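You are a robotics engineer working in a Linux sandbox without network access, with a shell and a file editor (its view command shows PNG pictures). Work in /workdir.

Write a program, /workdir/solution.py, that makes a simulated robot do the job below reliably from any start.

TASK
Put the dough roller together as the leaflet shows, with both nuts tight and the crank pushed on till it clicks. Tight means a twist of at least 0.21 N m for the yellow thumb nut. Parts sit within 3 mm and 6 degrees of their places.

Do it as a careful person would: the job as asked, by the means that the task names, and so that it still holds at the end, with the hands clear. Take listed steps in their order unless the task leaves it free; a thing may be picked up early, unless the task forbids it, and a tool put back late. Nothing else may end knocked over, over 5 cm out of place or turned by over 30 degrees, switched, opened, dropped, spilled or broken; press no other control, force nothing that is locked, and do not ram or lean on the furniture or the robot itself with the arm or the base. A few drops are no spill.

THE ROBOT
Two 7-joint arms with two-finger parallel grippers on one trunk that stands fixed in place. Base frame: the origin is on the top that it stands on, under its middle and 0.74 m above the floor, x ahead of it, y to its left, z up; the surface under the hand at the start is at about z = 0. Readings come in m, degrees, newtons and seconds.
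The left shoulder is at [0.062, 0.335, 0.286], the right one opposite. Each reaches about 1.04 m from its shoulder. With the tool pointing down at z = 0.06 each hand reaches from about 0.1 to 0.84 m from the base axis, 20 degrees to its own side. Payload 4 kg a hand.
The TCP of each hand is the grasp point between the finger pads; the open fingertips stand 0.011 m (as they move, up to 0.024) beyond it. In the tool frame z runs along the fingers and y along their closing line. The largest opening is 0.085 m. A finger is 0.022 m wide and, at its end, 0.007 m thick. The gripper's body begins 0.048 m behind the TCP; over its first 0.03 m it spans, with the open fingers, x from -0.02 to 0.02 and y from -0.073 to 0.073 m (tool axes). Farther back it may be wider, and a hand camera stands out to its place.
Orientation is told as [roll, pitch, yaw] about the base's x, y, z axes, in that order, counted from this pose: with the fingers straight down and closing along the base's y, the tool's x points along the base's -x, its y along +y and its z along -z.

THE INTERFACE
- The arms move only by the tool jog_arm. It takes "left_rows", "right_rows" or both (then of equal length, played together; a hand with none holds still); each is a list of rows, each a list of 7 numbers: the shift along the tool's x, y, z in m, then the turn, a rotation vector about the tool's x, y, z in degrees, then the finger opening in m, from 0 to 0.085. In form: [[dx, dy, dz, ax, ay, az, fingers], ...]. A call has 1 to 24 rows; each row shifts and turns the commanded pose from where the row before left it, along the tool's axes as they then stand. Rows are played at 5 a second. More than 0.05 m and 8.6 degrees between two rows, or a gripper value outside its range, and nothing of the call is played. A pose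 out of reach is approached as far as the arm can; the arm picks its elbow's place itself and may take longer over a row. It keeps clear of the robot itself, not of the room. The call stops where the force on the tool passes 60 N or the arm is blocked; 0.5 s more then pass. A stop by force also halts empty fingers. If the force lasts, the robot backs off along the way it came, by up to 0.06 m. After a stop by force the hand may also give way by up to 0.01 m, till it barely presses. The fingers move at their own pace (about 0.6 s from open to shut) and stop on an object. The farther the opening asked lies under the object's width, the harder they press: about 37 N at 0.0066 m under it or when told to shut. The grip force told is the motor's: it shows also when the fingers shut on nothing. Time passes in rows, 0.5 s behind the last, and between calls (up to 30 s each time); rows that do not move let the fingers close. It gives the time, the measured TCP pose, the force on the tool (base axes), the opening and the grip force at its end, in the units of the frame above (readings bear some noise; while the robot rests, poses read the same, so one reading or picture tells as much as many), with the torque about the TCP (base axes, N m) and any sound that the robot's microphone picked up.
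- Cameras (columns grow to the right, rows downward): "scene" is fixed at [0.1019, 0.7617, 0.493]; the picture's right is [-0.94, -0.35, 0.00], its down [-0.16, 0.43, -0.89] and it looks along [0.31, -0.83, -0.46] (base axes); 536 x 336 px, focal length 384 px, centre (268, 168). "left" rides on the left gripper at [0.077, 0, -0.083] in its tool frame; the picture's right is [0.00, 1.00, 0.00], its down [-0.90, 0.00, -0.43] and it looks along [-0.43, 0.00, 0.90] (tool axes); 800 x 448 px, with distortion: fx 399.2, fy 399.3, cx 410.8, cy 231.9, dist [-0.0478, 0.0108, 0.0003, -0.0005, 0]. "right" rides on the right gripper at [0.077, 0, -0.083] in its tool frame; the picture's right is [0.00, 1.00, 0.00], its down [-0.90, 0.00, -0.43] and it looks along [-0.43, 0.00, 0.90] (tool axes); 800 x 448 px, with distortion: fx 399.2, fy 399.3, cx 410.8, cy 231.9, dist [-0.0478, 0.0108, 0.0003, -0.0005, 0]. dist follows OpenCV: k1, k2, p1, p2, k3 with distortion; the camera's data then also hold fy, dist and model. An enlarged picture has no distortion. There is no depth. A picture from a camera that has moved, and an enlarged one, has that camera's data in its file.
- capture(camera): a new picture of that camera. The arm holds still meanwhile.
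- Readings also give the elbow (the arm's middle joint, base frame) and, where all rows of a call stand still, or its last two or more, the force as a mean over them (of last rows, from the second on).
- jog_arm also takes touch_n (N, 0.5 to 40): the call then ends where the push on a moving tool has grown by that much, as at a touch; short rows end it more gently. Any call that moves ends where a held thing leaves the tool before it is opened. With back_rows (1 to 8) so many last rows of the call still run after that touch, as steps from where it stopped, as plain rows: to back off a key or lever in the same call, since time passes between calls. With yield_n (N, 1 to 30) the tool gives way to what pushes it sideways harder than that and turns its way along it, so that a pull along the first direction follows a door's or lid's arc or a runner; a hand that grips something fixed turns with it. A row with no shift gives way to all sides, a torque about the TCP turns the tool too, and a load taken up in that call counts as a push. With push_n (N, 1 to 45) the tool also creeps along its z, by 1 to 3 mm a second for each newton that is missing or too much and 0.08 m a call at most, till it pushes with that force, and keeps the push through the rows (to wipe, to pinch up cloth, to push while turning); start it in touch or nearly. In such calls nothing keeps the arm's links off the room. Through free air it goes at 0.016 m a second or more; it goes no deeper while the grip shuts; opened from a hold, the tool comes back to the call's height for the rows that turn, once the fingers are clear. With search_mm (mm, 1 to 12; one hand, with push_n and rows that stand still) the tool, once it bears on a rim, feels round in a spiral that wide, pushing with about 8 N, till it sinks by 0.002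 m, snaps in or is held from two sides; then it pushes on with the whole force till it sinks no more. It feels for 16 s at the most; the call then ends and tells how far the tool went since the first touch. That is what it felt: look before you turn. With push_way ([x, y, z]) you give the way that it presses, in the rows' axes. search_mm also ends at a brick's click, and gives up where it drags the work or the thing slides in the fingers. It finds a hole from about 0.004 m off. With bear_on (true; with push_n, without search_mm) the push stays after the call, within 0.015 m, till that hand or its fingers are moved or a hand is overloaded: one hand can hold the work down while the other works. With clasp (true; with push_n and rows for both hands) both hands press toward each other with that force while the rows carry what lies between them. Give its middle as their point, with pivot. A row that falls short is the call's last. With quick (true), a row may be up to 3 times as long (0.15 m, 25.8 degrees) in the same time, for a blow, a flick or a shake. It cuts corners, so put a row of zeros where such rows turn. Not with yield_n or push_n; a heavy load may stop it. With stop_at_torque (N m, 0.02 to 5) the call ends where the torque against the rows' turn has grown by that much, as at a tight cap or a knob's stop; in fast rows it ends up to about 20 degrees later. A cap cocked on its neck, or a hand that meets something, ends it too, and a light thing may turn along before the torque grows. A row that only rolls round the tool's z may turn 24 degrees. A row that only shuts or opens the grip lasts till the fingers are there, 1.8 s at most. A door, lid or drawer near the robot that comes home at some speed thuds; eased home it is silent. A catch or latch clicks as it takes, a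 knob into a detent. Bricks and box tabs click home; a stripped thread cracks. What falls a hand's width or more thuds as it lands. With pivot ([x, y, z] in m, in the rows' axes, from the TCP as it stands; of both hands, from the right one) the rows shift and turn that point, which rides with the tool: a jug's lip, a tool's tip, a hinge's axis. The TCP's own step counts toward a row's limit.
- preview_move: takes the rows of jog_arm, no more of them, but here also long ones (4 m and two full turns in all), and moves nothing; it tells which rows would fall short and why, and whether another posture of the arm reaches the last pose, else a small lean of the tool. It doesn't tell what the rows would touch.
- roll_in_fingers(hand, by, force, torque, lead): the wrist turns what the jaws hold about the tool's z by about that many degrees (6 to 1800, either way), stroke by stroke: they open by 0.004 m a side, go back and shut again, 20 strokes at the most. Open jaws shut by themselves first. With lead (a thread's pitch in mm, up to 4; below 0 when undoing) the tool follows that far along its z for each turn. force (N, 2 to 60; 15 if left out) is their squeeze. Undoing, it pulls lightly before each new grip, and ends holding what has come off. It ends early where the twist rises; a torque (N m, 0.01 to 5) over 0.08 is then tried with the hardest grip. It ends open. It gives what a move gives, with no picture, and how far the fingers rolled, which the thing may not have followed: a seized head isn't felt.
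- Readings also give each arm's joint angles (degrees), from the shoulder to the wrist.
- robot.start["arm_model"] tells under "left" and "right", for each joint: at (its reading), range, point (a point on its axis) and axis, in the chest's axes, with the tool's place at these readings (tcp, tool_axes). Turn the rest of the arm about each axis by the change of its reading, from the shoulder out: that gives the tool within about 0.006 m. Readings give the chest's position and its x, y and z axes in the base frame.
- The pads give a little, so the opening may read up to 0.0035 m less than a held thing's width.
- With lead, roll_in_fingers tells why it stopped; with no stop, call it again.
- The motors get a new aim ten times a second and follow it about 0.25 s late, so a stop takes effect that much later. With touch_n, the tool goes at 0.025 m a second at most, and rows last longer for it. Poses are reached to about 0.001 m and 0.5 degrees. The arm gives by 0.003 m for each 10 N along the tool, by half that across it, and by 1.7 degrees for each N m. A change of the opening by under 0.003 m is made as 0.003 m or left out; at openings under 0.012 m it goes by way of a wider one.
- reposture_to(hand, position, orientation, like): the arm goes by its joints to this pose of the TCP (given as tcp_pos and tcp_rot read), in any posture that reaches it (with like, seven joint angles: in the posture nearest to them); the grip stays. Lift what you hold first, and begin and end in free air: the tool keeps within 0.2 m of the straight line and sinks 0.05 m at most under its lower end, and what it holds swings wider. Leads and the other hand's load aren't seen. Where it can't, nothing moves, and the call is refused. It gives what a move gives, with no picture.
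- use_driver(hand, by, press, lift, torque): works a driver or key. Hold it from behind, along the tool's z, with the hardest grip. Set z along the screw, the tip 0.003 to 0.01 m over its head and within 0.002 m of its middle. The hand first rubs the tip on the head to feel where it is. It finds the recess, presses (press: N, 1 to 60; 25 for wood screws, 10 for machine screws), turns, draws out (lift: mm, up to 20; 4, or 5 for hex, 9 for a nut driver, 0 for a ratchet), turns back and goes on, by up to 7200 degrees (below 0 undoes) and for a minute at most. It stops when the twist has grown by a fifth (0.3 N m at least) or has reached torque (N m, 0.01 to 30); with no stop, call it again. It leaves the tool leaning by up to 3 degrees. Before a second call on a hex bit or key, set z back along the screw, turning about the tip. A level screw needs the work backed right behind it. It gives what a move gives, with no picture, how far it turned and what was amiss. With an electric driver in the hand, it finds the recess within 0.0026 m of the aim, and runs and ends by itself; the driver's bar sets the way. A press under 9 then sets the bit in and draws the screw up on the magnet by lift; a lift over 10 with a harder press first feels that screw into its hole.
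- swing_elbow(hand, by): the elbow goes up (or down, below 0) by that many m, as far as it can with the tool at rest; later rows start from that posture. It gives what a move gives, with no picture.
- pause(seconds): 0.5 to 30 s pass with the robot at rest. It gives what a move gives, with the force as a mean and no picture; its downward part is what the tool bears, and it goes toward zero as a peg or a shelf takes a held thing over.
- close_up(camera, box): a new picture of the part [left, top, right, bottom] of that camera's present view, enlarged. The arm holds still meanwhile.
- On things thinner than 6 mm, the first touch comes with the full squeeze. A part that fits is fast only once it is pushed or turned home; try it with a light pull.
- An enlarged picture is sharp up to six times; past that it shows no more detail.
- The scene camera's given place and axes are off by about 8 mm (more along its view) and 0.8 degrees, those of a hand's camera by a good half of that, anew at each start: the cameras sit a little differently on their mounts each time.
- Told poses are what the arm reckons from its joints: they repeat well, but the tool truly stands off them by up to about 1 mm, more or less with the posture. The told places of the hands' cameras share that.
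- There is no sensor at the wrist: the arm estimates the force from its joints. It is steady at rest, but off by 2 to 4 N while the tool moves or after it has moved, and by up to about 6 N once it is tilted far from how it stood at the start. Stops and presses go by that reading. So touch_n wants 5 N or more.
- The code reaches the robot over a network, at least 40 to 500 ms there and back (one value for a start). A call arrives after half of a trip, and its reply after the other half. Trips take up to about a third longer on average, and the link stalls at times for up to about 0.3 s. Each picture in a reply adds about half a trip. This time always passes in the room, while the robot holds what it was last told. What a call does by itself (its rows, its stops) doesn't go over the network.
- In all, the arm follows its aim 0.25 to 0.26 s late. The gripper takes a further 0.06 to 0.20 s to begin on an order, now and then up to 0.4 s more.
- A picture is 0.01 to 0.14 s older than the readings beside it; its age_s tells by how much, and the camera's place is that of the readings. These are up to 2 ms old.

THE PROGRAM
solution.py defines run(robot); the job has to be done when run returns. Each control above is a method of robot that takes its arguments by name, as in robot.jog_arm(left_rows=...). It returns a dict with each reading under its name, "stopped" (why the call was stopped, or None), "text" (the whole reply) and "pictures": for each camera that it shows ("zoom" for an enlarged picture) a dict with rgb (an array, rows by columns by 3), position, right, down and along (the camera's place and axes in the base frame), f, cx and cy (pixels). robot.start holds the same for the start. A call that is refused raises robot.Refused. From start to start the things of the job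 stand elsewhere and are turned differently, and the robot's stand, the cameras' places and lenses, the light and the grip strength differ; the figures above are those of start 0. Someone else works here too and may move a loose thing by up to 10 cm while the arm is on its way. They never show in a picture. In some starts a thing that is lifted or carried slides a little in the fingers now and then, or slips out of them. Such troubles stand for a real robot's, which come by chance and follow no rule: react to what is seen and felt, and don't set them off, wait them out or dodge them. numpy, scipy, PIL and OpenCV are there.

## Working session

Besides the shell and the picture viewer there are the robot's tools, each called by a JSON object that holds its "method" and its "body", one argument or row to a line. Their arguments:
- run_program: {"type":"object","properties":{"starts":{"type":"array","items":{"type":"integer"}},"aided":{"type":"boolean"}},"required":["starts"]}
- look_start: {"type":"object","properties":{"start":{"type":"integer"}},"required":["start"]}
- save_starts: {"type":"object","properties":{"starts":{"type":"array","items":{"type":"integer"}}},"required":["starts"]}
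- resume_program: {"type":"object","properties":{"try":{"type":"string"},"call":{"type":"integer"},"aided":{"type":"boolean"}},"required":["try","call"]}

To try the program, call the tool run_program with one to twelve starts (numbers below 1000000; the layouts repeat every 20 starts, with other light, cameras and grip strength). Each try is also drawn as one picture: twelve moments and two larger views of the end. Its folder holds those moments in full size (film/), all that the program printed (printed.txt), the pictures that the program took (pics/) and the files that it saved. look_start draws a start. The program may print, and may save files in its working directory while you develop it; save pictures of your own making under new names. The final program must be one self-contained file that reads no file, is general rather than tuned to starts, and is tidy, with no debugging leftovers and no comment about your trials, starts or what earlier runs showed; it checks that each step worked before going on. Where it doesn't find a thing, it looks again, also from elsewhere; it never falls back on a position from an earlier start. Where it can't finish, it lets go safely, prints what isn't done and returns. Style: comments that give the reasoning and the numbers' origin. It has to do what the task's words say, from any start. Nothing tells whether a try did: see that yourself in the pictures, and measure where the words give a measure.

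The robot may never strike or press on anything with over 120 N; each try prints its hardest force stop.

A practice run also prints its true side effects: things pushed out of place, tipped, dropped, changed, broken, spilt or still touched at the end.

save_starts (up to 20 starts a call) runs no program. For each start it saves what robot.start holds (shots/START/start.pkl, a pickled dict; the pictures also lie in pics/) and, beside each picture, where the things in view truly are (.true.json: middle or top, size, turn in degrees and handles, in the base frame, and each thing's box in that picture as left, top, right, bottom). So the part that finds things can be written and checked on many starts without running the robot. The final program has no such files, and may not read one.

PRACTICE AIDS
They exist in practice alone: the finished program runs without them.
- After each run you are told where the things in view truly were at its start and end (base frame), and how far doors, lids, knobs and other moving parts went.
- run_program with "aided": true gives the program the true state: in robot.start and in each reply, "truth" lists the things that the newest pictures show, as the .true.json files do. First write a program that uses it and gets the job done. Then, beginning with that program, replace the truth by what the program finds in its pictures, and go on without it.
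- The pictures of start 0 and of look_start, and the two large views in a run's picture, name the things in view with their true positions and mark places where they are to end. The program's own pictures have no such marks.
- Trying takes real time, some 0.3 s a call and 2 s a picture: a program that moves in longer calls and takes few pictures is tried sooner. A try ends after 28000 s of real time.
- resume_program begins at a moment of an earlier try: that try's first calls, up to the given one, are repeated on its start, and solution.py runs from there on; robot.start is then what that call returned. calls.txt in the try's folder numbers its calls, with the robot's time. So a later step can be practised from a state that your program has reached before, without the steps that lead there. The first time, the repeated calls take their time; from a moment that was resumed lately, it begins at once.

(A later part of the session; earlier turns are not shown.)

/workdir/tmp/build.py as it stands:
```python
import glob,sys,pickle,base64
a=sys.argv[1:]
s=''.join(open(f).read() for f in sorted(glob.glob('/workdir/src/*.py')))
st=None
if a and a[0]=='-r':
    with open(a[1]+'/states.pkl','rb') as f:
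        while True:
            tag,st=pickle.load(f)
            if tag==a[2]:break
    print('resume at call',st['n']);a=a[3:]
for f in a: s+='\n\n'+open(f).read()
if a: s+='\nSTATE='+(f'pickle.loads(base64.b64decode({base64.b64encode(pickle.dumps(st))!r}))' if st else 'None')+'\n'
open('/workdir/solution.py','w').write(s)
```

```bash
cd /workdir && python3 tmp/build.py tmp/spy.py tmp/tail_f.py && wc -l solution.py src/* && python3 -c "import ast;ast.parse(open('solution.py').read())" && cat tmp/ev && cat tmp/spy.py && cat tmp/tail_f.py
```

```text
  2251 solution.py
   184 src/a_geom.py
   254 src/b_parts.py
   281 src/c_view.py
   233 src/d_arm.py
   228 src/e_find.py
   168 src/f_cell.py
   199 src/g_survey.py
   164 src/h_plan.py
   366 src/i_hand.py
    54 src/j_job.py
  4382 total
#!/bin/bash
# events
grep -E '^(STEP|PLAN|PRINT|EXAMINE|DROP|GOT|REFUSED|Trace)|TRUTH' $1/log.txt | sed -E "s/array//g; s/ +/ /g; s/([0-9])\.[0-9]+([] ])/\1\2/g; s/Trouble: //; s/ is not between the fingers as meant/ lost/" | grep -v -e '^STEP' -e TRUTH -e ' lost' -e '^REFUSED' | uniq -c | sed -E 's/^ +1 //; s/^ +//; s/ slide [0-9]+//' | cut -c1-${2:-120}
import pickle,base64,traceback,time as _time
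np.set_printoptions(precision=2,suppress=True,linewidth=220)
def log(*a): open('log.txt','a').write(' '.join(map(str,a))+'\n')
SHAPES={k.name:k.shape for k in KIT};SHAPES.update(frame=FRAME,mast=MAST,leaflet=LEAFLET,rest=ROLLER_REST)
KINDS={k.name:k for k in KIT};SNAME={id(v):k for k,v in SHAPES.items()}
_View=View.__init__;VIEWS=[]
def _init(self,picture,*a):
    _View(self,picture,*a); self.picture=picture; self.n=SPY.n
View.__init__=_init
class Spy:
    def __init__(s,r,n=0,start=None):
        global SPY;SPY=s
        s._r=r; s._stops=None; s.n=n; s.truth=[]; s.start=start or r.start; s.Refused=r.Refused
    def __getattr__(s,n):
        f=getattr(s._r,n)
        def g(**k):
            try: r=f(**k)
            except s._r.Refused as e: log('REFUSED',n,e,{a:np.round(b,3) for a,b in k.items() if a in('position','like')}); s.n+=1; raise
            s.n+=1
            if 'truth' in r: s.truth=r['truth']
            h=k.get('hand') or ('left' if 'left_rows' in k else 'right' if 'right_rows' in k else None)
            ex={a:b for a,b in k.items() if a not in('hand','left_rows','right_rows','position','orientation','like','push_way')}
            if h and n!='preview_move':
                rows=k.get(h+'_rows')
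                log(f'  #{s.n} t{r["time"]:.0f} {n[:3]} {h[0]}',len(rows) if rows else '',ex or '',(np.array(r[h+'_tcp_pos'])*1000).round(1),np.array(r[h+'_tcp_rot']),'F',np.array(r[h+'_contact_force']),'M',np.array(r[h+'_moment']),'w',round(r[h+'_grip_width']*1000,1),r[h+'_grip_force'],'J',np.array(r[h+'_joint angles']).round().astype(int) if n[:3]=='rep' else '',
                    {a:b for a,b in r.items() if b is not None and not a.startswith(('left','right','chest','stopped ','stops so')) and a not in('time','text','pictures','truth')} or '')
            if 'search_mm' in k or n=='roll_in_fingers' or 'push_n' in k or 'sound' in r['text'].lower() or 'click' in r['text'].lower(): log('     TEXT',[l for l in r['text'].split('\n') if not l.startswith(('left_','right_','chest','time')) and 'joints allow' not in l])
            if n in('capture','close_up'): log(f'  #{s.n} {n}',ex)
            if r.get('stops so far')!=getattr(s,'_stops',None): s._stops=r.get('stops so far');log('FORCESTOP',s.n,s._stops)
            s.last=r
            return r
        return g
def save_view(v,bodies,tag):
    p={a:b for a,b in v.picture.items() if a!='rgb'};p['jpg']=cv2.imencode('.jpg',v.picture['rgb'],[1,95])[1]
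    with open('fits.pkl','ab') as f: pickle.dump(dict(n=v.n,tag=tag,picture=p,pose=v.pose,f=v.f,hue=v.table_hue,robot=v.robot.astype(np.float32),bodies=[(SNAME.get(id(a),'frame'),b) for a,b in bodies],screens=[(SNAME[id(a)],b) for a,b in v.screens]),f)
def state(cell):
    st={k:v for k,v in SPY.start.items() if k not in('pictures','truth')};st['pictures']={c:{a:b for a,b in p.items() if a!='rgb'} for c,p in SPY.start['pictures'].items()}
    return dict(n=SPY.n,start=st,frame=cell.frame,table=cell.table,fixtures=[(SNAME[id(a)],b) for a,b in cell.fixtures],loose=[(p.kind.name,p.pose) for p in cell.loose],mounted=[(p.kind.name,p.pose) for p in cell.mounted],arms=[(tuple(a.optics),a.table_hue,a.order) for a in cell.arms])
def snapshot(cell,tag):
    log('SNAP',tag,SPY.n)
    with open('states.pkl','ab') as f: pickle.dump((tag,state(cell)),f)
def restore(cell,st,reading):
    cell.reading=reading;cell.frame=st['frame'];cell.set_table(st['table']);cell.fixtures=[(SHAPES[a],b) for a,b in st['fixtures']]
    cell.loose=[Part(KINDS[a],b) for a,b in st['loose']];cell.mounted=[Part(KINDS[a],b) for a,b in st['mounted']]
    for a,(o,h,r) in zip(cell.arms,st['arms']): a.optics,a.table_hue,a.order=Optics(*o),h,r
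_fit=fit;FITS=[]
def fit(views,shape,pose,slack,reach,count=300):
    out,q=_fit(views,shape,pose,slack,reach,count)
    if count==300 and reach<10 and (shape is FRAME or FITS.append(0) or len(FITS)%3==1):
        import sys
        log('    fit',sys._getframe(1).f_code.co_name,SNAME[id(shape)],'q',round(q,2),'moved',((out-pose)[:3,3]*1000),rotvec(out@inv(pose)))
        save_view(views[0],[(shape,out)],SNAME[id(shape)])
    return out,q
_rejudged=rejudged
def rejudged(ev,kind,pose):
    r=_rejudged(ev,kind,pose);JUDGED.append(f'{kind.name[:5]}:{r.score:.2f}')
    return r
JUDGED=[]
_notice=Survey.notice
def notice(self,views,*a):
    before={id(p):(p.kind.name,p.middle) for p in self.cell.loose};t0=_time.process_time()
    r=_notice(self,views,*a);now={id(p) for p in self.cell.loose}
    log('    notice',f'{_time.process_time()-t0:.1f}s',[JUDGED.pop(0) for _ in list(JUDGED)],'lost',[v for k,v in before.items() if k not in now],'new',[(p.kind.name,p.middle*1000,p.kind.rank(p.pose)) for p in self.cell.loose if id(p) not in before],'shifted',[(p.kind.name,(p.middle-before[id(p)][1])*1000) for p in self.cell.loose if id(p) in before and np.linalg.norm(p.middle-before[id(p)][1])>.002])
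    for v in views: v.screens=[];save_view(v,[p.body for p in self.cell.loose],'notice')
    return r
Survey.notice=notice
def logtruth(word):
    for t in SPY.truth:
        if word in t['name']: log('    TRUTH',t['name'],t['centre'],t['yaw'],t['tilt'])

_print=print
def print(*a): log('PRINT',*a);_print(*a)
_mount=mount
def mount(survey,step):
    i=[s is step for s in STEPS].index(True);log('STEP',i,step.kind.name);_mount(survey,step);snapshot(survey.cell,f's{i+1}')
_begin=Survey.begin
def begin(self): _begin(self);snapshot(self.cell,'s0')
Survey.begin=begin
_best=Planner.best
def best(self,parts):
    t0=_time.process_time();plan=_best(self,parts)
    log('PLAN',self.step.kind.name,plan.take.arm.name,round(plan.cost,1),plan.take.part.middle*1000,'rank',self.step.kind.rank(plan.take.part.pose),'tilt',round(tilt_of(plan.take.part.pose@plan.take.grip.pose)),'slide',plan.slide,'table' if plan.goal is None else '',f'{_time.process_time()-t0:.1f}s');return plan
Planner.best=best
_judged=judged;INS=[]
def judged(ev,kind,pose,reach,*a):
    r=_judged(ev,kind,pose,reach,*a)
    if a:INS.append((r,ev[0].view))
    return r
_inspect=Handling.inspect
def inspect(self):
    INS.clear();p=_inspect(self)
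    for v in {id(v):v for _,v in INS}.values():
        b=max((r for r,w in INS if w is v),key=lambda r:r.score+r.sharpness);save_view(v,[(self.kind.shape,b.pose)],'inspect');log('    VIEW',v.n,round(b.score,2),round(b.sharpness,2))
    log('INSPECT',self.kind.name,None if p is None else ((p-self.plan.goal)[:3,3]*1000,rotvec(p@inv(self.plan.goal))),'frame',self.cell.frame[:2,3]*1000,round(heading(self.cell.frame),1));logtruth(self.kind.name[:4]);logtruth('frame');return p
Handling.inspect=inspect
_insert=Handling.insert
def insert(self,*a):
    try:_insert(self,*a)
    finally:log('OFF',self.off_seat())
Handling.insert=insert
_examine=Survey.examine
def examine(self,part):
    _examine(self,part);p=self.cell.loose[-1];log('EXAMINE',part.kind.name,part.middle*1000,'->',p.kind.name,p.middle*1000,p.kind.rank(p.pose),round(heading(p.pose)));logtruth(part.kind.name[:4])
Survey.examine=examine
_run=run
def run(robot):
    try:
        if STATE is None: return _run(Spy(robot))
        cell=Cell(Spy(robot,STATE['n'],STATE['start']));restore(cell,STATE,robot.start);survey=Survey(cell)
        try:
            for step in STEPS[len(cell.mounted):]: mount(survey,step)
        except Trouble as t: print('Stopped',t)
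        clear_hands(cell)
    except Exception: log(traceback.format_exc());print('CRASH')
```

```bash
cd /workdir && cat src/a_geom.py src/b_parts.py src/d_arm.py
```

```text
import collections
import functools
import itertools

import cv2
import numpy as np
from scipy.optimize import least_squares
from scipy.sparse.csgraph import dijkstra
from scipy.spatial import ConvexHull
from scipy.spatial.distance import cdist
from scipy.spatial.transform import Rotation

MM = 0.001


# ---------------------------------------------------------------- poses
# A pose is a 4 x 4 matrix from a thing's own axes to the base frame, in metres.

def shift(x=0.0, y=0.0, z=0.0):
    pose = np.eye(4)
    pose[:3, 3] = x, y, z
    return pose


def turn(x=0.0, y=0.0, z=0.0):
    """Turn by a rotation vector given in degrees."""
    pose = np.eye(4)
    pose[:3, :3] = cv2.Rodrigues(np.radians([x, y, z]).astype(float))[0]
    return pose


def inv(pose):
    back = np.eye(4)
    back[:3, :3] = pose[:3, :3].T
    back[:3, 3] = -pose[:3, :3].T @ pose[:3, 3]
    return back


def apply(pose, points):
    return np.asarray(points) @ pose[:3, :3].T + pose[:3, 3]


def rotvec(pose):
    """Rotation vector of a pose, in degrees."""
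    return Rotation.from_matrix(pose[:3, :3]).as_rotvec(degrees=True)


def nudged(pose, step):
    """The pose shifted by step[:3] (m) and turned about its own origin by step[3:] (rad), in its parent's axes."""
    out = pose.copy()
    out[:3, :3] = cv2.Rodrigues(np.asarray(step[3:], float))[0] @ pose[:3, :3]
    out[:3, 3] += step[:3]
    return out


def raised(pose, by):
    return shift(z=by) @ pose


def tilt_of(pose, axis=2):
    """Angle (degrees) between one of the pose's axes and the vertical, either way up."""
    return np.degrees(np.arccos(min(abs(pose[2, axis]), 1.0)))


def heading(pose):
    """Direction of the pose's x axis on the table, in degrees."""
    return np.degrees(np.arctan2(pose[1, 0], pose[0, 0]))


def levelled(pose):
    """The pose stood squarely on the table."""
    return shift(*pose[:2, 3]) @ turn(z=heading(pose))


def cube(middle, half):
    return middle + half * np.array(list(itertools.product((-1, 1), repeat=3)))


def angle_between(a, b):
    return np.degrees(np.arctan2(np.linalg.norm(np.cross(a, b)), np.dot(a, b)))


def wrap(degrees, period=360.0):
    return (degrees + period / 2) % period - period / 2


# ---------------------------------------------------------------- shapes

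class Solid:
    """A convex piece: the hull of some corners, grown by a rounding radius."""

    def __init__(self, corners_mm, rounding_mm=0.0, shade=''):
        self.corners = np.asarray(corners_mm, float) * MM
        self.rounding = rounding_mm * MM
        self.shade = shade
        normals = np.unique(np.round(ConvexHull(self.corners).equations[:, :3], 6) + 0.0, axis=0)
        if rounding_mm:
            bevels = np.array([a + b for a, b in itertools.combinations(normals, 2) if abs(a @ b) < 0.5])
            normals = np.vstack([normals, bevels / np.linalg.norm(bevels, axis=1)[:, None]])
        self.planes = np.column_stack([normals, -(self.corners @ normals.T).max(0) - self.rounding])


def box(xs, ys, zs, rounding=0.0, shade=''):
    spans = [(min(span) + rounding, max(span) - rounding) for span in (xs, ys, zs)]
    return Solid(list(itertools.product(*spans)), rounding, shade)


def slab(outline_xz, ys, rounding=0.0, shade=''):
    """A convex outline in the x-z plane, drawn out along y."""
    return Solid([(x, y, z) for x, z in outline_xz for y in ys], rounding, shade)


def circle(axis, centre, radius, sides=24):
    angles = np.arange(sides) * 2 * np.pi / sides
    points = np.tile(np.asarray(centre, float), (sides, 1))
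    points[:, (axis + 1) % 3] += radius * np.cos(angles)
    points[:, (axis + 2) % 3] += radius * np.sin(angles)
    return points


def lathe(axis, centre, profile, shade=''):
    """A convex round piece; profile lists (place along the axis, radius)."""
    # The 24 flats lie on average 0.6 % inside their corners.
    rings = [circle(axis, np.add(centre, np.eye(3)[axis] * at), radius * 1.006) for at, radius in profile]
    return Solid(np.vstack(rings), 0.0, shade)


class Shape:
    """A rigid thing: convex pieces, and the rims of holes and end faces as (axis, side it opens to, centre, radius)."""

    def __init__(self, solids, holes=()):
        self.solids = solids
        self.holes = [(np.eye(3)[axis] * side, np.array(centre) * MM, circle(axis, centre, radius) * MM)
                      for axis, side, centre, radius in holes]
        self.planes = np.vstack([solid.planes for solid in solids])
        self.first_plane = np.cumsum([0] + [len(solid.planes) for solid in solids[:-1]])
        self.shades = np.array([solid.shade for solid in solids])
        self.corners = np.vstack([solid.corners for solid in solids])
        lows = np.array([solid.corners.min(0) - solid.rounding for solid in solids])
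        highs = np.array([solid.corners.max(0) + solid.rounding for solid in solids])
        self.box_middles, self.box_halves = (lows + highs) / 2, (highs - lows) / 2
        self.middle, self.half = (lows.min(0) + highs.max(0)) / 2, (highs.max(0) - lows.min(0)) / 2
        self.radius = np.linalg.norm(self.half)

    def ray_depths(self, pose, rays):
        """For rays from the origin of the frame that pose leads to: how far along each meets each piece."""
        back = inv(pose)
        slope = (rays @ back[:3, :3].T) @ self.planes[:, :3].T
        height = self.planes[:, :3] @ back[:3, 3] + self.planes[:, 3]
        at = -height / np.where(np.abs(slope) < 1e-12, 1e-12, slope)
        enter = np.maximum.reduceat(np.where(slope < 0, at, -np.inf), self.first_plane, axis=1)
        leave = np.minimum.reduceat(np.where(slope >= 0, at, np.inf), self.first_plane, axis=1)
        return np.where((enter < leave) & (leave > 0), enter, np.inf)

    def distance(self, pose, points):
        """Each point's distance from the boxes around the pieces; below zero inside."""
        beyond = np.abs(apply(inv(pose), points)[:, None] - self.box_middles) - self.box_halves
        return (np.linalg.norm(np.maximum(beyond, 0), axis=2) + np.minimum(beyond.max(2), 0)).min(1)


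# The robot's moving parts are rows of balls, (x, y, z, radius) each: their distances are quick to find.

def beads(start, end, radius):
    count = int(np.linalg.norm(np.subtract(end, start)) / radius) + 2
    return np.column_stack([np.linspace(start, end, count), np.full(count, radius)])


def placed(pose, balls):
    return np.column_stack([apply(pose, balls[:, :3]), balls[:, 3]])


def gap_to_bodies(balls, bodies):
    """Least distance from the balls to the (shape, pose) pairs; 0.1 m stands for anything more."""
    least = 0.1
    for shape, pose in bodies:
        near = balls[np.linalg.norm(balls[:, :3] - apply(pose, shape.middle), axis=1) - balls[:, 3]
                     < shape.radius + max(least, 0)]
        if len(near):
            least = min(least, (shape.distance(pose, near[:, :3]) - near[:, 3]).min())
    return least


def gap_to_balls(balls, others):
    return (cdist(balls[:, :3], others[:, :3]) - balls[:, 3:] - others[:, 3]).min()


# ---------------------------------------------------------------- the kit
# Sizes are in mm, measured on enlarged pictures of the parts. The frame's origin is under the middle of its foot;
# its x points away from the feed table's brackets and its -y to the crank's side.

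SLOT_X, SLOT_Y = 20.0, 75.4
FOOT_TOP, SILL, POST_TOP, STUD_TOP = 14.0, 50.0, 150.0, 168.5
STUDS = [(SLOT_X - 21.6, SLOT_Y), (SLOT_X + 21.6, -SLOT_Y)]
PEG_X, PEG_Y, BRACKET_TOP, PEG_TOP = -60.4, 40.2, 89.5, 95.5
WHITE_HEIGHT, RED_HEIGHT, BLUE_HEIGHT = 26.6, 42.8, 29.1
PLATE_THICK, HANDLE_TOP, COLLAR_FACE, SHAFT_END = 7.0, 29.0, -104.5, -119.4
CRANK_ARM, HUB_LENGTH, CRANK_SEAT = 49.7, 25.0, -103.5


def frame_shape():
    solids = [box((-80, 80), (-92, 92), (1, FOOT_TOP), 1.5, 'green')]
    for side, stud in zip((1, -1), STUDS):
        post, bracket = (side * (SLOT_Y - 7), side * (SLOT_Y + 7)), (side * (PEG_Y - 6), side * (PEG_Y + 6))
        solids += [box((SLOT_X - 29.7, SLOT_X + 29.7), post, (10, SILL), 1.2, 'green'),
                   box((SLOT_X - 29.7, SLOT_X - 13.6), post, (SILL - 2, POST_TOP), 1.2, 'green'),
                   box((SLOT_X + 13.6, SLOT_X + 29.7), post, (SILL - 2, POST_TOP), 1.2, 'green'),
                   lathe(2, (*stud, 0), [(POST_TOP, 4), (STUD_TOP - 2.6, 4), (STUD_TOP, 2.85)], 'steel'),
                   box((-70.3, -52.4), bracket, (10, BRACKET_TOP), 1.2, 'green'),
                   box((-70.3, -22.2), bracket, (BRACKET_TOP - 12, BRACKET_TOP), 1.2, 'green'),
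                   lathe(2, (PEG_X, side * PEG_Y, 0), [(BRACKET_TOP, 4), (PEG_TOP - 2.1, 4), (PEG_TOP, 2.4)], 'steel')]
    return Shape(solids)


def block_shape(height, notch_below, notch_above, shade):
    """A core that slides between two posts, with a flange on either face and notches for the shafts."""
    solids = []
    for half, ys in ((18, (7.8, 11.7)), (18, (-11.7, -7.8)), (13, (-7.8, 7.8))):
        corners = [(half, 2), (half, height - 2), (half - 2, height), (half - 2, 0)]
        corners += [(8.4, height), (3.5, height - 6.5)] if notch_above else [(0, height)]
        corners += [(8.4, 0), (3.5, 6.5)] if notch_below else [(0, 0)]
        solids += [slab([(side * x, z) for x, z in corners], ys, 0, shade) for side in (1, -1)]
        solids.append(box((-3.5, 3.5), ys, (6.5 * notch_below, height - 6.5 * notch_above), 0, shade))
    return Shape(solids)


def roller_shape(shade, long_stub):
    def turned(profile, shade='steel'):
        return lathe(1, (0, 0, 0), profile, shade)

    solids = [turned([(-62.2, 18), (-60.2, 20), (60.2, 20), (62.2, 18)], shade), turned([(62.2, 6), (89, 6)]),
              turned([(-62.2, 6), (-100 if long_stub else -89, 6)])]
    if long_stub:
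        solids += [turned([(-100, 9), (COLLAR_FACE, 9)]), turned([(COLLAR_FACE, 6), (SHAFT_END + 2.8, 6), (SHAFT_END, 4)])]
    # A steel end face mirrors the table, so its rim shows more clearly than its outline.
    return Shape(solids, [(1, side, (0, side * 62.2, 0), 18) for side in (1, -1)])


FRAME = frame_shape()
# The plate's rim mirrors the table, so only its top face shows an outline.
PLATE_SHAPE = Shape([box((-31, 31), (-87.5, 87.5), (PLATE_THICK - 0.3, PLATE_THICK), 0, 'steel'),
                     box((-6.8, 6.8), (-27.5, 27.5), (PLATE_THICK - 1.5, HANDLE_TOP), 1.5, 'dark')],
                    [(2, 1, (x - SLOT_X, y, PLATE_THICK), 5.1) for x, y in STUDS])
NUT_SHAPE = Shape([lathe(2, (0, 0, 0), [(7, 14.5), (18, 14.5)], 'yellow'), lathe(2, (0, 0, 0), [(0, 9), (7, 9)], 'yellow')],
                  [(2, 1, (0, 0, 18), 4.4), (2, -1, (0, 0, 0), 4.4)])
FEED_SHAPE = Shape([box((-34, 34), (-62, 62), (0, 6), 0, 'white')]
                   + [box((-34, 28), (side * 56, side * 62), (5, 26), 0.5, 'white') for side in (1, -1)],
                   [(2, face, (-18.1, side * PEG_Y, 3 + 3 * face), 4.85) for side in (1, -1) for face in (1, -1)])
# The crank's origin is in the mouth of its hub, which opens toward +y; its arm points along -z.
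CRANK_SHAPE = Shape([lathe(1, (0, 0, 0), [(0, 12), (-HUB_LENGTH, 12)], 'steel'),
                     box((-6.5, 6.5), (-HUB_LENGTH, -18), (-55.6, 0), 0.5, 'steel'),
                     lathe(1, (0, 0, -CRANK_ARM), [(-25, 8.9), (-31, 11.6), (-65, 11.6), (-71, 8.9)], 'dark')],
                    [(1, 1, (0, 0, 0), 8.2)])
# The stand on which the rollers wait, 40 mm either side of its middle.
REST_AXIS = 33.5
ROLLER_REST = Shape([box((-70, 70), (side * 66, side * 85), (0, 22), 0, 'wood') for side in (1, -1)]
                    + [box((side * 56, side * 70), (-85, 85), (0, 12), 0, 'wood') for side in (1, -1)]
                    + [box((x - 14, x + 14), (y - 5, y + 5), (0, 36), 0, 'wood') for x in (40, -40) for y in (75, -75)])
# The leaflet's stand is a wedge; its origin is the middle of the sheet's lower edge, and its z runs up the sheet.
LEAFLET_LEAN = 36
LEAFLET = Shape([slab([(0, 0), (0, 326), (156, 112)], (-210, 210))])


def fingertip(opening):
    """How far the fingertips stand beyond the TCP: the fingers swing on links of 57.5 mm, 37 mm out when open."""
    return np.sqrt(0.0575 ** 2 - (opening / 2 - 0.0057) ** 2) - 0.0331


# A way to hold a part: the tool's pose in the part's axes, and the part's width between the pads.
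Grip = collections.namedtuple('Grip', 'pose width')


def pinches(point, closing, width, beyond, angles=(0,), approach=(0, 0, -1)):
    """Grips across a point, with the fingertips that far beyond it, swung by these angles about the closing line."""
    grips = []
    for angle, flip in itertools.product(angles, (0, 180)):
        pose = shift(*np.multiply(point, MM))
        pose[:3, :3] = np.column_stack([np.cross(closing, approach), closing, approach])
        grips.append(Grip(pose @ turn(y=angle) @ turn(z=flip) @ shift(z=beyond * MM - fingertip(width * MM)), width * MM))
    return grips


def standing(shape, pose):
    """The pose raised or lowered till the shape touches the table."""
    return raised(pose, -apply(pose, shape.corners)[:, 2].min())


def lying(shape, *turns):
    """Poses of the shape on the table, turned by each of these rotation vectors."""
    return [standing(shape, turn(*vector)) for vector in turns]


def tipped(shape, pose, axis, angle):
    """The standing pose tipped on to an edge; None unless it would rock back even from half as far again."""
    middle = shift(*apply(pose, shape.middle))
    poses = [standing(shape, middle @ turn(*axis * angle * share) @ inv(middle) @ pose) for share in (1, 1.4, 1.5)]
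    return poses[0] if apply(poses[2], shape.middle)[2] >= apply(poses[1], shape.middle)[2] else None


class Kind:
    """One sort of part.

    rests: the ways it can lie on the table, from the handiest on; twins: turns that leave it looking the same;
    round_about: the axis about which any turn does so; grips: those it can be mounted with; spare_grips: those that
    serve to turn it over or move it."""

    def __init__(self, name, shape, rests, twins, grips, spare_grips=(), round_about=None):
        self.name, self.shape, self.rests, self.round_about = name, shape, rests, round_about
        self.twins = [np.eye(4)] + list(twins)
        self.grips, self.spare_grips = list(grips), list(spare_grips)
        # The shade that most of it has.
        self.shade = shape.shades[np.prod(shape.box_halves, axis=1).argmax()]
        cells = [np.linspace(-half, half, int(half.max() / 0.01) + 2) + middle
                 for middle, half in zip(shape.box_middles, shape.box_halves)]
        spots = np.vstack([list(itertools.product(*cell.T)) for cell in cells])
        spots = spots[np.unique(np.round(spots / 0.012), axis=0, return_index=True)[1]]
        self.balls = np.column_stack([spots, np.zeros(len(spots))])

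    def offset(self, pose, other):
        """How far (m) and by how much (degrees) two poses differ, leaving out turns that change nothing."""
        distance = np.linalg.norm(apply(pose, self.shape.middle) - apply(other, self.shape.middle))
        if self.round_about is None:
            return distance, min(np.linalg.norm(rotvec(inv(pose @ twin) @ other)) for twin in self.twins)
< truncated lines 323-389 >
...or angle in np.radians(range(0, 180, 30))]
NUT = Kind('thumb nut', NUT_SHAPE, lying(NUT_SHAPE, (0, 0, 0), (0, 90, 0), (0, 180, 0)),
           [turn(z=angle) for angle in range(30, 360, 30)],
           [grip for closing in AROUND for grip in pinches((0, 0, 12.5), closing, 29.5, 7)],
           [grip for closing in AROUND for z in (12.5, 9) for grip in pinches((0, 0, z), closing, 29.5, 2, ALL_ROUND)],
           round_about=2)
FEED = Kind('feed table', FEED_SHAPE, [np.eye(4)], [],
            [grip for side in (1, -1) for grip in pinches((-6, side * 59, 17), Y, 6, 8, LEANS)])
# The crank is held by its arm's faces, midway between hub and handle: then a pad pushes it on, not just friction.
CRANK = Kind('crank', CRANK_SHAPE, lying(CRANK_SHAPE, (0, -90, 0), (0, 90, 0)), [],
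             [grip for up in (1, -1) for grip in pinches((0, -21.5, -25), Y, 7, 5, approach=(-up, 0, 0))],
             [grip for up in (1, -1) for grip in pinches((0, -3.5, 0), Z, 24, 5, LEANS, (-up, 0, 0))])


def at(x, y, z):
    return shift(x * MM, y * MM, z * MM)


# One of the leaflet's steps, in the frame's axes. goals: the poses that count as seated. waypoints: where, in mm from
# the seat, the part is lined up by eye; the last one lies just outside what guides it home. slide: how many mm it may
# be left to slide down its guides, where the hand cannot follow it all the way.
Step = collections.namedtuple('Step', 'kind goals waypoints slide')
WHITE_TOP = SILL + WHITE_HEIGHT
RED_TOP = WHITE_TOP + RED_HEIGHT
# A shaft of 6 mm radius lies in a notch 6.5 mm deep.
LOWER_AXIS, UPPER_AXIS = WHITE_TOP - 0.5, RED_TOP - 0.5


def from_above(kind, x, y, z, heights, slide=0):
    return Step(kind, [at(x, y, z) @ twin for twin in kind.twins], [(0, 0, height - z) for height in heights], slide)


def block_steps(kind, z):
    """The posts guide a block once it is 10 mm between them."""
    slide = min(POST_TOP - 10 - z, 50)
    return [from_above(kind, SLOT_X, side * SLOT_Y, z, (STUD_TOP + 12, POST_TOP + 4), slide) for side in (1, -1)]


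STEPS = [*block_steps(WHITE, SILL),
         from_above(STEEL, SLOT_X, 0, LOWER_AXIS, (STUD_TOP + 35, LOWER_AXIS + 24), 6),
         *block_steps(RED, WHITE_TOP),
         from_above(WOOD, SLOT_X, 0, UPPER_AXIS, (STUD_TOP + 35, UPPER_AXIS + 24), 6),
         *block_steps(BLUE, RED_TOP),
         from_above(PLATE, SLOT_X, 0, POST_TOP, (STUD_TOP + 25, STUD_TOP + 4)),
         *[from_above(NUT, *stud, POST_TOP + PLATE_THICK, (STUD_TOP + 25, STUD_TOP + 5)) for stud in STUDS],
         # The feed table's far edge ends under the top plate, so it comes in from the near side.
         Step(FEED, [at(PEG_X + 18.1, 0, BRACKET_TOP)], [(-25, 0, 95), (-20, 0, 16), (0, 0, PEG_TOP + 4 - BRACKET_TOP)], 0),
         # The crank goes on at any angle.
         Step(CRANK, [at(SLOT_X, CRANK_SEAT, LOWER_AXIS) @ turn(y=angle) for angle in range(-90, 91, 5)],
              [(0, -45, 60), (0, -35, 0), (0, SHAFT_END - CRANK_SEAT - 6, 0)], 0)]


# ---------------------------------------------------------------- the arms

class Trouble(Exception):
    """Something did not go as meant."""


class Hopeless(Trouble):
    """A trouble that another try will not mend."""


WIDE = 0.085
# The tool's pose at orientation [0, 0, 0], and the hand camera's in the tool's axes.
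TOOL_DOWN = np.diag([-1.0, 1.0, -1.0, 1.0])
CAMERA_LEAN = 25.5
CAMERA = shift(0.077, 0, -0.083) @ turn(y=-CAMERA_LEAN) @ turn(z=90)
PICTURE_SIZE = np.array([800, 448])


@functools.cache
def hand_balls(opening_mm):
    """The gripper and its camera in the tool's axes. The links' sizes (mm) are those of a Robotiq 2F-85."""
    inner, tip = opening_mm / 2, fingertip(opening_mm * MM) / MM
    hinge = np.array([inner + 7.5, tip - 44.5])
    knuckle, pivot = hinge + [18, -6.5], np.array([30.6, -83])
    swing = np.radians(-7.4 + 46 * (85 - opening_mm) / 85)
    crank = pivot + 31.8 * np.array([np.cos(swing), np.sin(swing)])
    links = [((inner + 3.7, tip - 3.7), (inner + 3.7, tip - 34), 3.7, (-7.5, 0, 7.5)),
             ((inner + 6.5, tip - 22), hinge + [2, 0], 6, (-5, 5)), (hinge, knuckle, 7, (-7, 7)),
             (knuckle, crank, 8, (-6, 6)), (crank, pivot, 9, (-5, 5)), (hinge, (13.2, -77), 7, (-13, 0, 13))]
    balls = [beads((x, side * start[0], start[1]), (x, side * end[0], end[1]), radius)
             for start, end, radius, xs in links for x in xs for side in (1, -1)]
    balls += [beads((0, -12, -60), (0, 12, -60), 12), beads((0, -22, -82), (0, 22, -82), 21),
              beads((0, -8, -115), (0, 8, -115), 38),
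              beads((50, 0, -110), (78, 0, -95), 20), beads((60, -30, -147), (60, 30, -147), 20), [[-38, 0, -99, 23]]]
    return np.vstack(balls) * MM


def vantage(point, distance, azimuth, elevation):
    """The tool's pose at which its camera looks at the point from that far, along that bearing and so steeply down."""
    pose = turn(z=azimuth) @ turn(y=elevation + CAMERA_LEAN - 90) @ TOOL_DOWN
    return shift(*(point - apply(pose @ CAMERA, [0, 0, distance]))) @ pose


def off_singular(joints):
    """Degrees from the postures in which the arm can neither move every way nor feel forces: those with a straight
    wrist, and either an upright upper arm or a forearm rolled by a quarter turn."""
    return np.hypot(joints[5], min(abs(joints[1]), abs(90 - abs(joints[4]))))


class Arm:
    """One arm with its hand and camera. It is always used with joint 3 at zero: that keeps the elbow up, over the
    table and away from the walls."""

    # Some degrees inside the joints' ranges; beyond about 130 degrees of joint 7 the arm swings its elbow out.
    LOWEST = np.array([-165, -110, -90, 12, -90, -110, -132])
    HIGHEST = np.array([165, 110, 90, 141, 90, 113, 132])

    def __init__(self, cell, name):
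        self.cell, self.name, self.side = cell, name, 1 if name == 'left' else -1
        start = cell.robot.start
        model = start['arm_model'][name]
        self.pivots = np.add(model['point'], start['chest position'])
        self.axes, self.model_joints = np.array(model['axis']), np.array(model['at'])
        self.model_tool = shift(*np.add(model['tcp'], start['chest position']))
        self.model_tool[:3, :3] = Rotation.from_matrix(np.array(model['tool_axes']).T).as_matrix()
        # With all joints at zero the arm stands straight up, which shows its lengths and each joint's sense.
        pivots, axes, tool = self.chain(np.zeros(7))
        self.senses = np.sign(axes.sum(1))
        self.shoulder = np.append(pivots[0, :2], pivots[1, 2])
        self.lengths = np.diff([*pivots[1::2, 2], tool[2, 3]])
        self.straight = tool[:3, :3]
        self.lens = start['pictures'][name]
        self.optics, self.table_hue = NOMINAL_OPTICS, None
        # The opening last asked of the fingers.
        self.order = WIDE
        # What the hand carries, and that part's pose in the tool's axes.
        self.load = self.held = None
        self.park_at(self.shoulder[1])

    def park_at(self, y):
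        """Where the hand waits: well above the things on the table, with joint 7 near the middle of its range."""
        self.park = shift(0.30, y, 0.40) @ turn(z=180) @ TOOL_DOWN

    def reading(self, what):
        return np.array(self.cell.reading[f'{self.name}_{what}'])

    @property
    def pose(self):
        pose = shift(*self.reading('tcp_pos'))
        pose[:3, :3] = Rotation.from_euler('xyz', self.reading('tcp_rot'), degrees=True).as_matrix()
        return pose @ TOOL_DOWN

    @property
    def joints(self):
        return self.reading('joint angles')

    @property
    def opening(self):
        return float(np.clip(self.reading('grip_width'), 0, WIDE))

    def chain(self, joints):
        """The joints' pivots and axes, and the tool's pose."""
        pose, pivots, axes = np.eye(4), [], []
        for pivot, axis, angle in zip(self.pivots, self.axes, joints - self.model_joints):
            pivots.append(apply(pose, pivot))
            axes.append(pose[:3, :3] @ axis)
            link = turn(*axis * angle)
            link[:3, 3] = pivot - link[:3, :3] @ pivot
            pose = pose @ link
        return np.array(pivots), np.array(axes), pose @ self.model_tool

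    def solve(self, pose):
        """Joint angles for the tool's pose, or None where it is out of reach."""
        upper, fore, hand = self.lengths
        x, y, z = apply(pose, [0, 0, -hand]) - self.shoulder
        cosine = (x * x + y * y + z * z - upper ** 2 - fore ** 2) / (2 * upper * fore)
        if abs(cosine) > 1:
            return None
        bend = np.arccos(cosine)
        lift = np.arctan2(np.hypot(x, y), z) - np.arctan2(fore * np.sin(bend), upper + fore * cosine)
        bearing = np.arctan2(y, x)
        forearm = turn(z=np.degrees(bearing)) @ turn(y=np.degrees(lift + bend))
        wrist = forearm[:3, :3].T @ pose[:3, :3] @ self.straight.T
        way = 1 if wrist[0, 2] >= 0 else -1
        angles = [bearing, lift, 0, bend, np.arctan2(way * wrist[1, 2], way * wrist[0, 2]),
                  way * np.arccos(np.clip(wrist[2, 2], -1, 1)), np.arctan2(way * wrist[2, 1], -way * wrist[2, 0])]
        joints = np.degrees(angles) * self.senses
        return joints if np.all((joints >= self.LOWEST) & (joints <= self.HIGHEST)) and off_singular(joints) > 10 else None

    def balls(self, joints, opening=None, tool=None):
        """The arm in three lots: its column and upper arm, its forearm and wrist, its hand."""
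        pivots, _, reckoned = self.chain(joints)
        tool = reckoned if tool is None else tool
        shoulder, elbow, wrist = self.shoulder, pivots[3], pivots[5]
        near = np.vstack([beads(shoulder * [1, 1, 0], shoulder, 0.05), beads(shoulder, elbow, 0.05), [[*shoulder, 0.07]]])
        far = np.vstack([[[*elbow, 0.07], [*wrist, 0.06]], beads(elbow, wrist, 0.045),
                         beads(wrist, apply(tool, [0, 0, -0.16]), 0.044)])
        return near, far, placed(tool, hand_balls(round((self.opening if opening is None else opening) / MM)))

    def outline_balls(self):
        """The whole arm as it stands now."""
        return np.vstack(self.balls(self.joints, tool=self.pose))

    # ---- moving

    def jog(self, rows, **how):
        """Play the rows; tells whether they ran to their end."""
        for first in range(0, len(rows), 24):
            if self.cell.act('jog_arm', **{f'{self.name}_rows': rows[first:first + 24]}, **how)['stopped']:
                return False
        return True

    def rows(self, target, step):
        """Rows along the straight line to the target, each of this length and 8 degrees at the most."""
        start = self.pose
        way, twist = target[:3, 3] - start[:3, 3], rotvec(inv(start) @ target)
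        count = int(max(np.linalg.norm(way) / step, np.linalg.norm(twist) / 8)) + 1
        return [[*map(float, way / count @ (start @ turn(*twist * k / count))[:3, :3]), *map(float, twist / count),
                 self.order] for k in range(count)]

    def line(self, target, step=0.025):
        """A straight move through free air. Rows count from the arm's aim, which lies ahead of it after a push."""
        for _ in range(3):
            if not self.jog(self.rows(target, step)):
                break
            if np.linalg.norm(self.pose[:3, 3] - target[:3, 3]) < 0.003:
                return
        if self.cell.reading['stopped'] or np.linalg.norm(self.pose[:3, 3] - target[:3, 3]) > 0.006:
            raise Trouble(f"the {self.name} hand stopped short: {self.cell.reading['stopped']}")

    def home_in(self, target):
        """A short exact move. Friction leaves the hand up to a millimetre off its aim, so the rest is made up for."""
        for _ in range(4):
            if np.linalg.norm(self.pose[:3, 3] - target[:3, 3]) < 0.55 * MM:
                break
            self.line(target, 0.01)

    def feel(self, target, newtons=8, step=0.004):
        """A slow straight move that ends at a touch; tells whether it got there without one."""
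        return self.jog(self.rows(target, step), touch_n=newtons)

    def hold_still(self, rows=1, **how):
        return self.jog([[0, 0, 0, 0, 0, 0, self.order]] * rows, **how)

    def press(self, way, newtons, **how):
        """Creep along that way (base axes) till the push is so great."""
        self.hold_still(4, push_n=newtons, push_way=(way @ self.pose[:3, :3]).tolist(), **how)

    def set_opening(self, opening):
        self.order = float(np.clip(opening, 0, WIDE))
        self.hold_still(2)

    def reposture(self, target, joints):
        orientation = Rotation.from_matrix((target @ TOOL_DOWN)[:3, :3]).as_euler('xyz', degrees=True)
        reply = self.cell.act('reposture_to', hand=self.name, position=target[:3, 3].tolist(),
                              orientation=orientation.tolist(), like=joints.tolist())
        if reply['stopped'] or np.linalg.norm(self.pose[:3, 3] - target[:3, 3]) > 0.01:
            raise Trouble(f"the {self.name} arm stopped on its way: {reply['stopped']}")

    def swing(self, joints):
        """Turn all joints evenly to these angles. The robot keeps its tool near the straight line, so it would cut
        across a wide arc; an arc is therefore taken in pieces that bulge by 35 mm at the most."""
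        for count in itertools.count(1):
            stops = np.linspace(self.joints, joints, 2 * count + 1)
            tools = np.array([self.chain(stop)[2] for stop in stops])
            places = tools[:, :3, 3]
            if np.linalg.norm(places[1::2] - (places[:-1:2] + places[2::2]) / 2, axis=1).max() < 0.035:
                break
        for tool, stop in zip(tools[2::2], stops[2::2]):
            self.reposture(tool, stop)

    # ---- looking

    def look(self, points=None):
        """A picture from the hand's camera; given points, one enlarged to hold them."""
        self.cell.settle()
        if points is None:
            picture = self.cell.robot.capture(camera=self.name)['pictures'][self.name]
        else:
            local = apply(inv(self.pose @ CAMERA @ self.optics.mount), points)
            pixels = local[:, :2] / np.maximum(local[:, 2:], 0.02) * self.lens['f'] + [self.lens['cx'], self.lens['cy']]
            low, high = np.clip([pixels.min(0), pixels.max(0)], 0, PICTURE_SIZE)
            half = PICTURE_SIZE / 2 * np.clip(((high - low) / PICTURE_SIZE).max(), 1 / 6, 1)
            middle = np.clip((low + high) / 2, half, PICTURE_SIZE - half)
            window = [int(round(edge)) for edge in (*middle - half, *middle + half)]
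            picture = self.cell.robot.close_up(camera=self.name, box=window)['pictures']['zoom']
        view = View(picture, self.optics, self.table_hue)
        view.robot = np.vstack([arm.outline_balls() for arm in self.cell.arms])
        # The camera's own housing is behind its lens.
        view.robot = view.robot[np.linalg.norm(view.robot[:, :3] - view.told[:3, 3], axis=1) > view.robot[:, 3] + 0.02]
        return view
```

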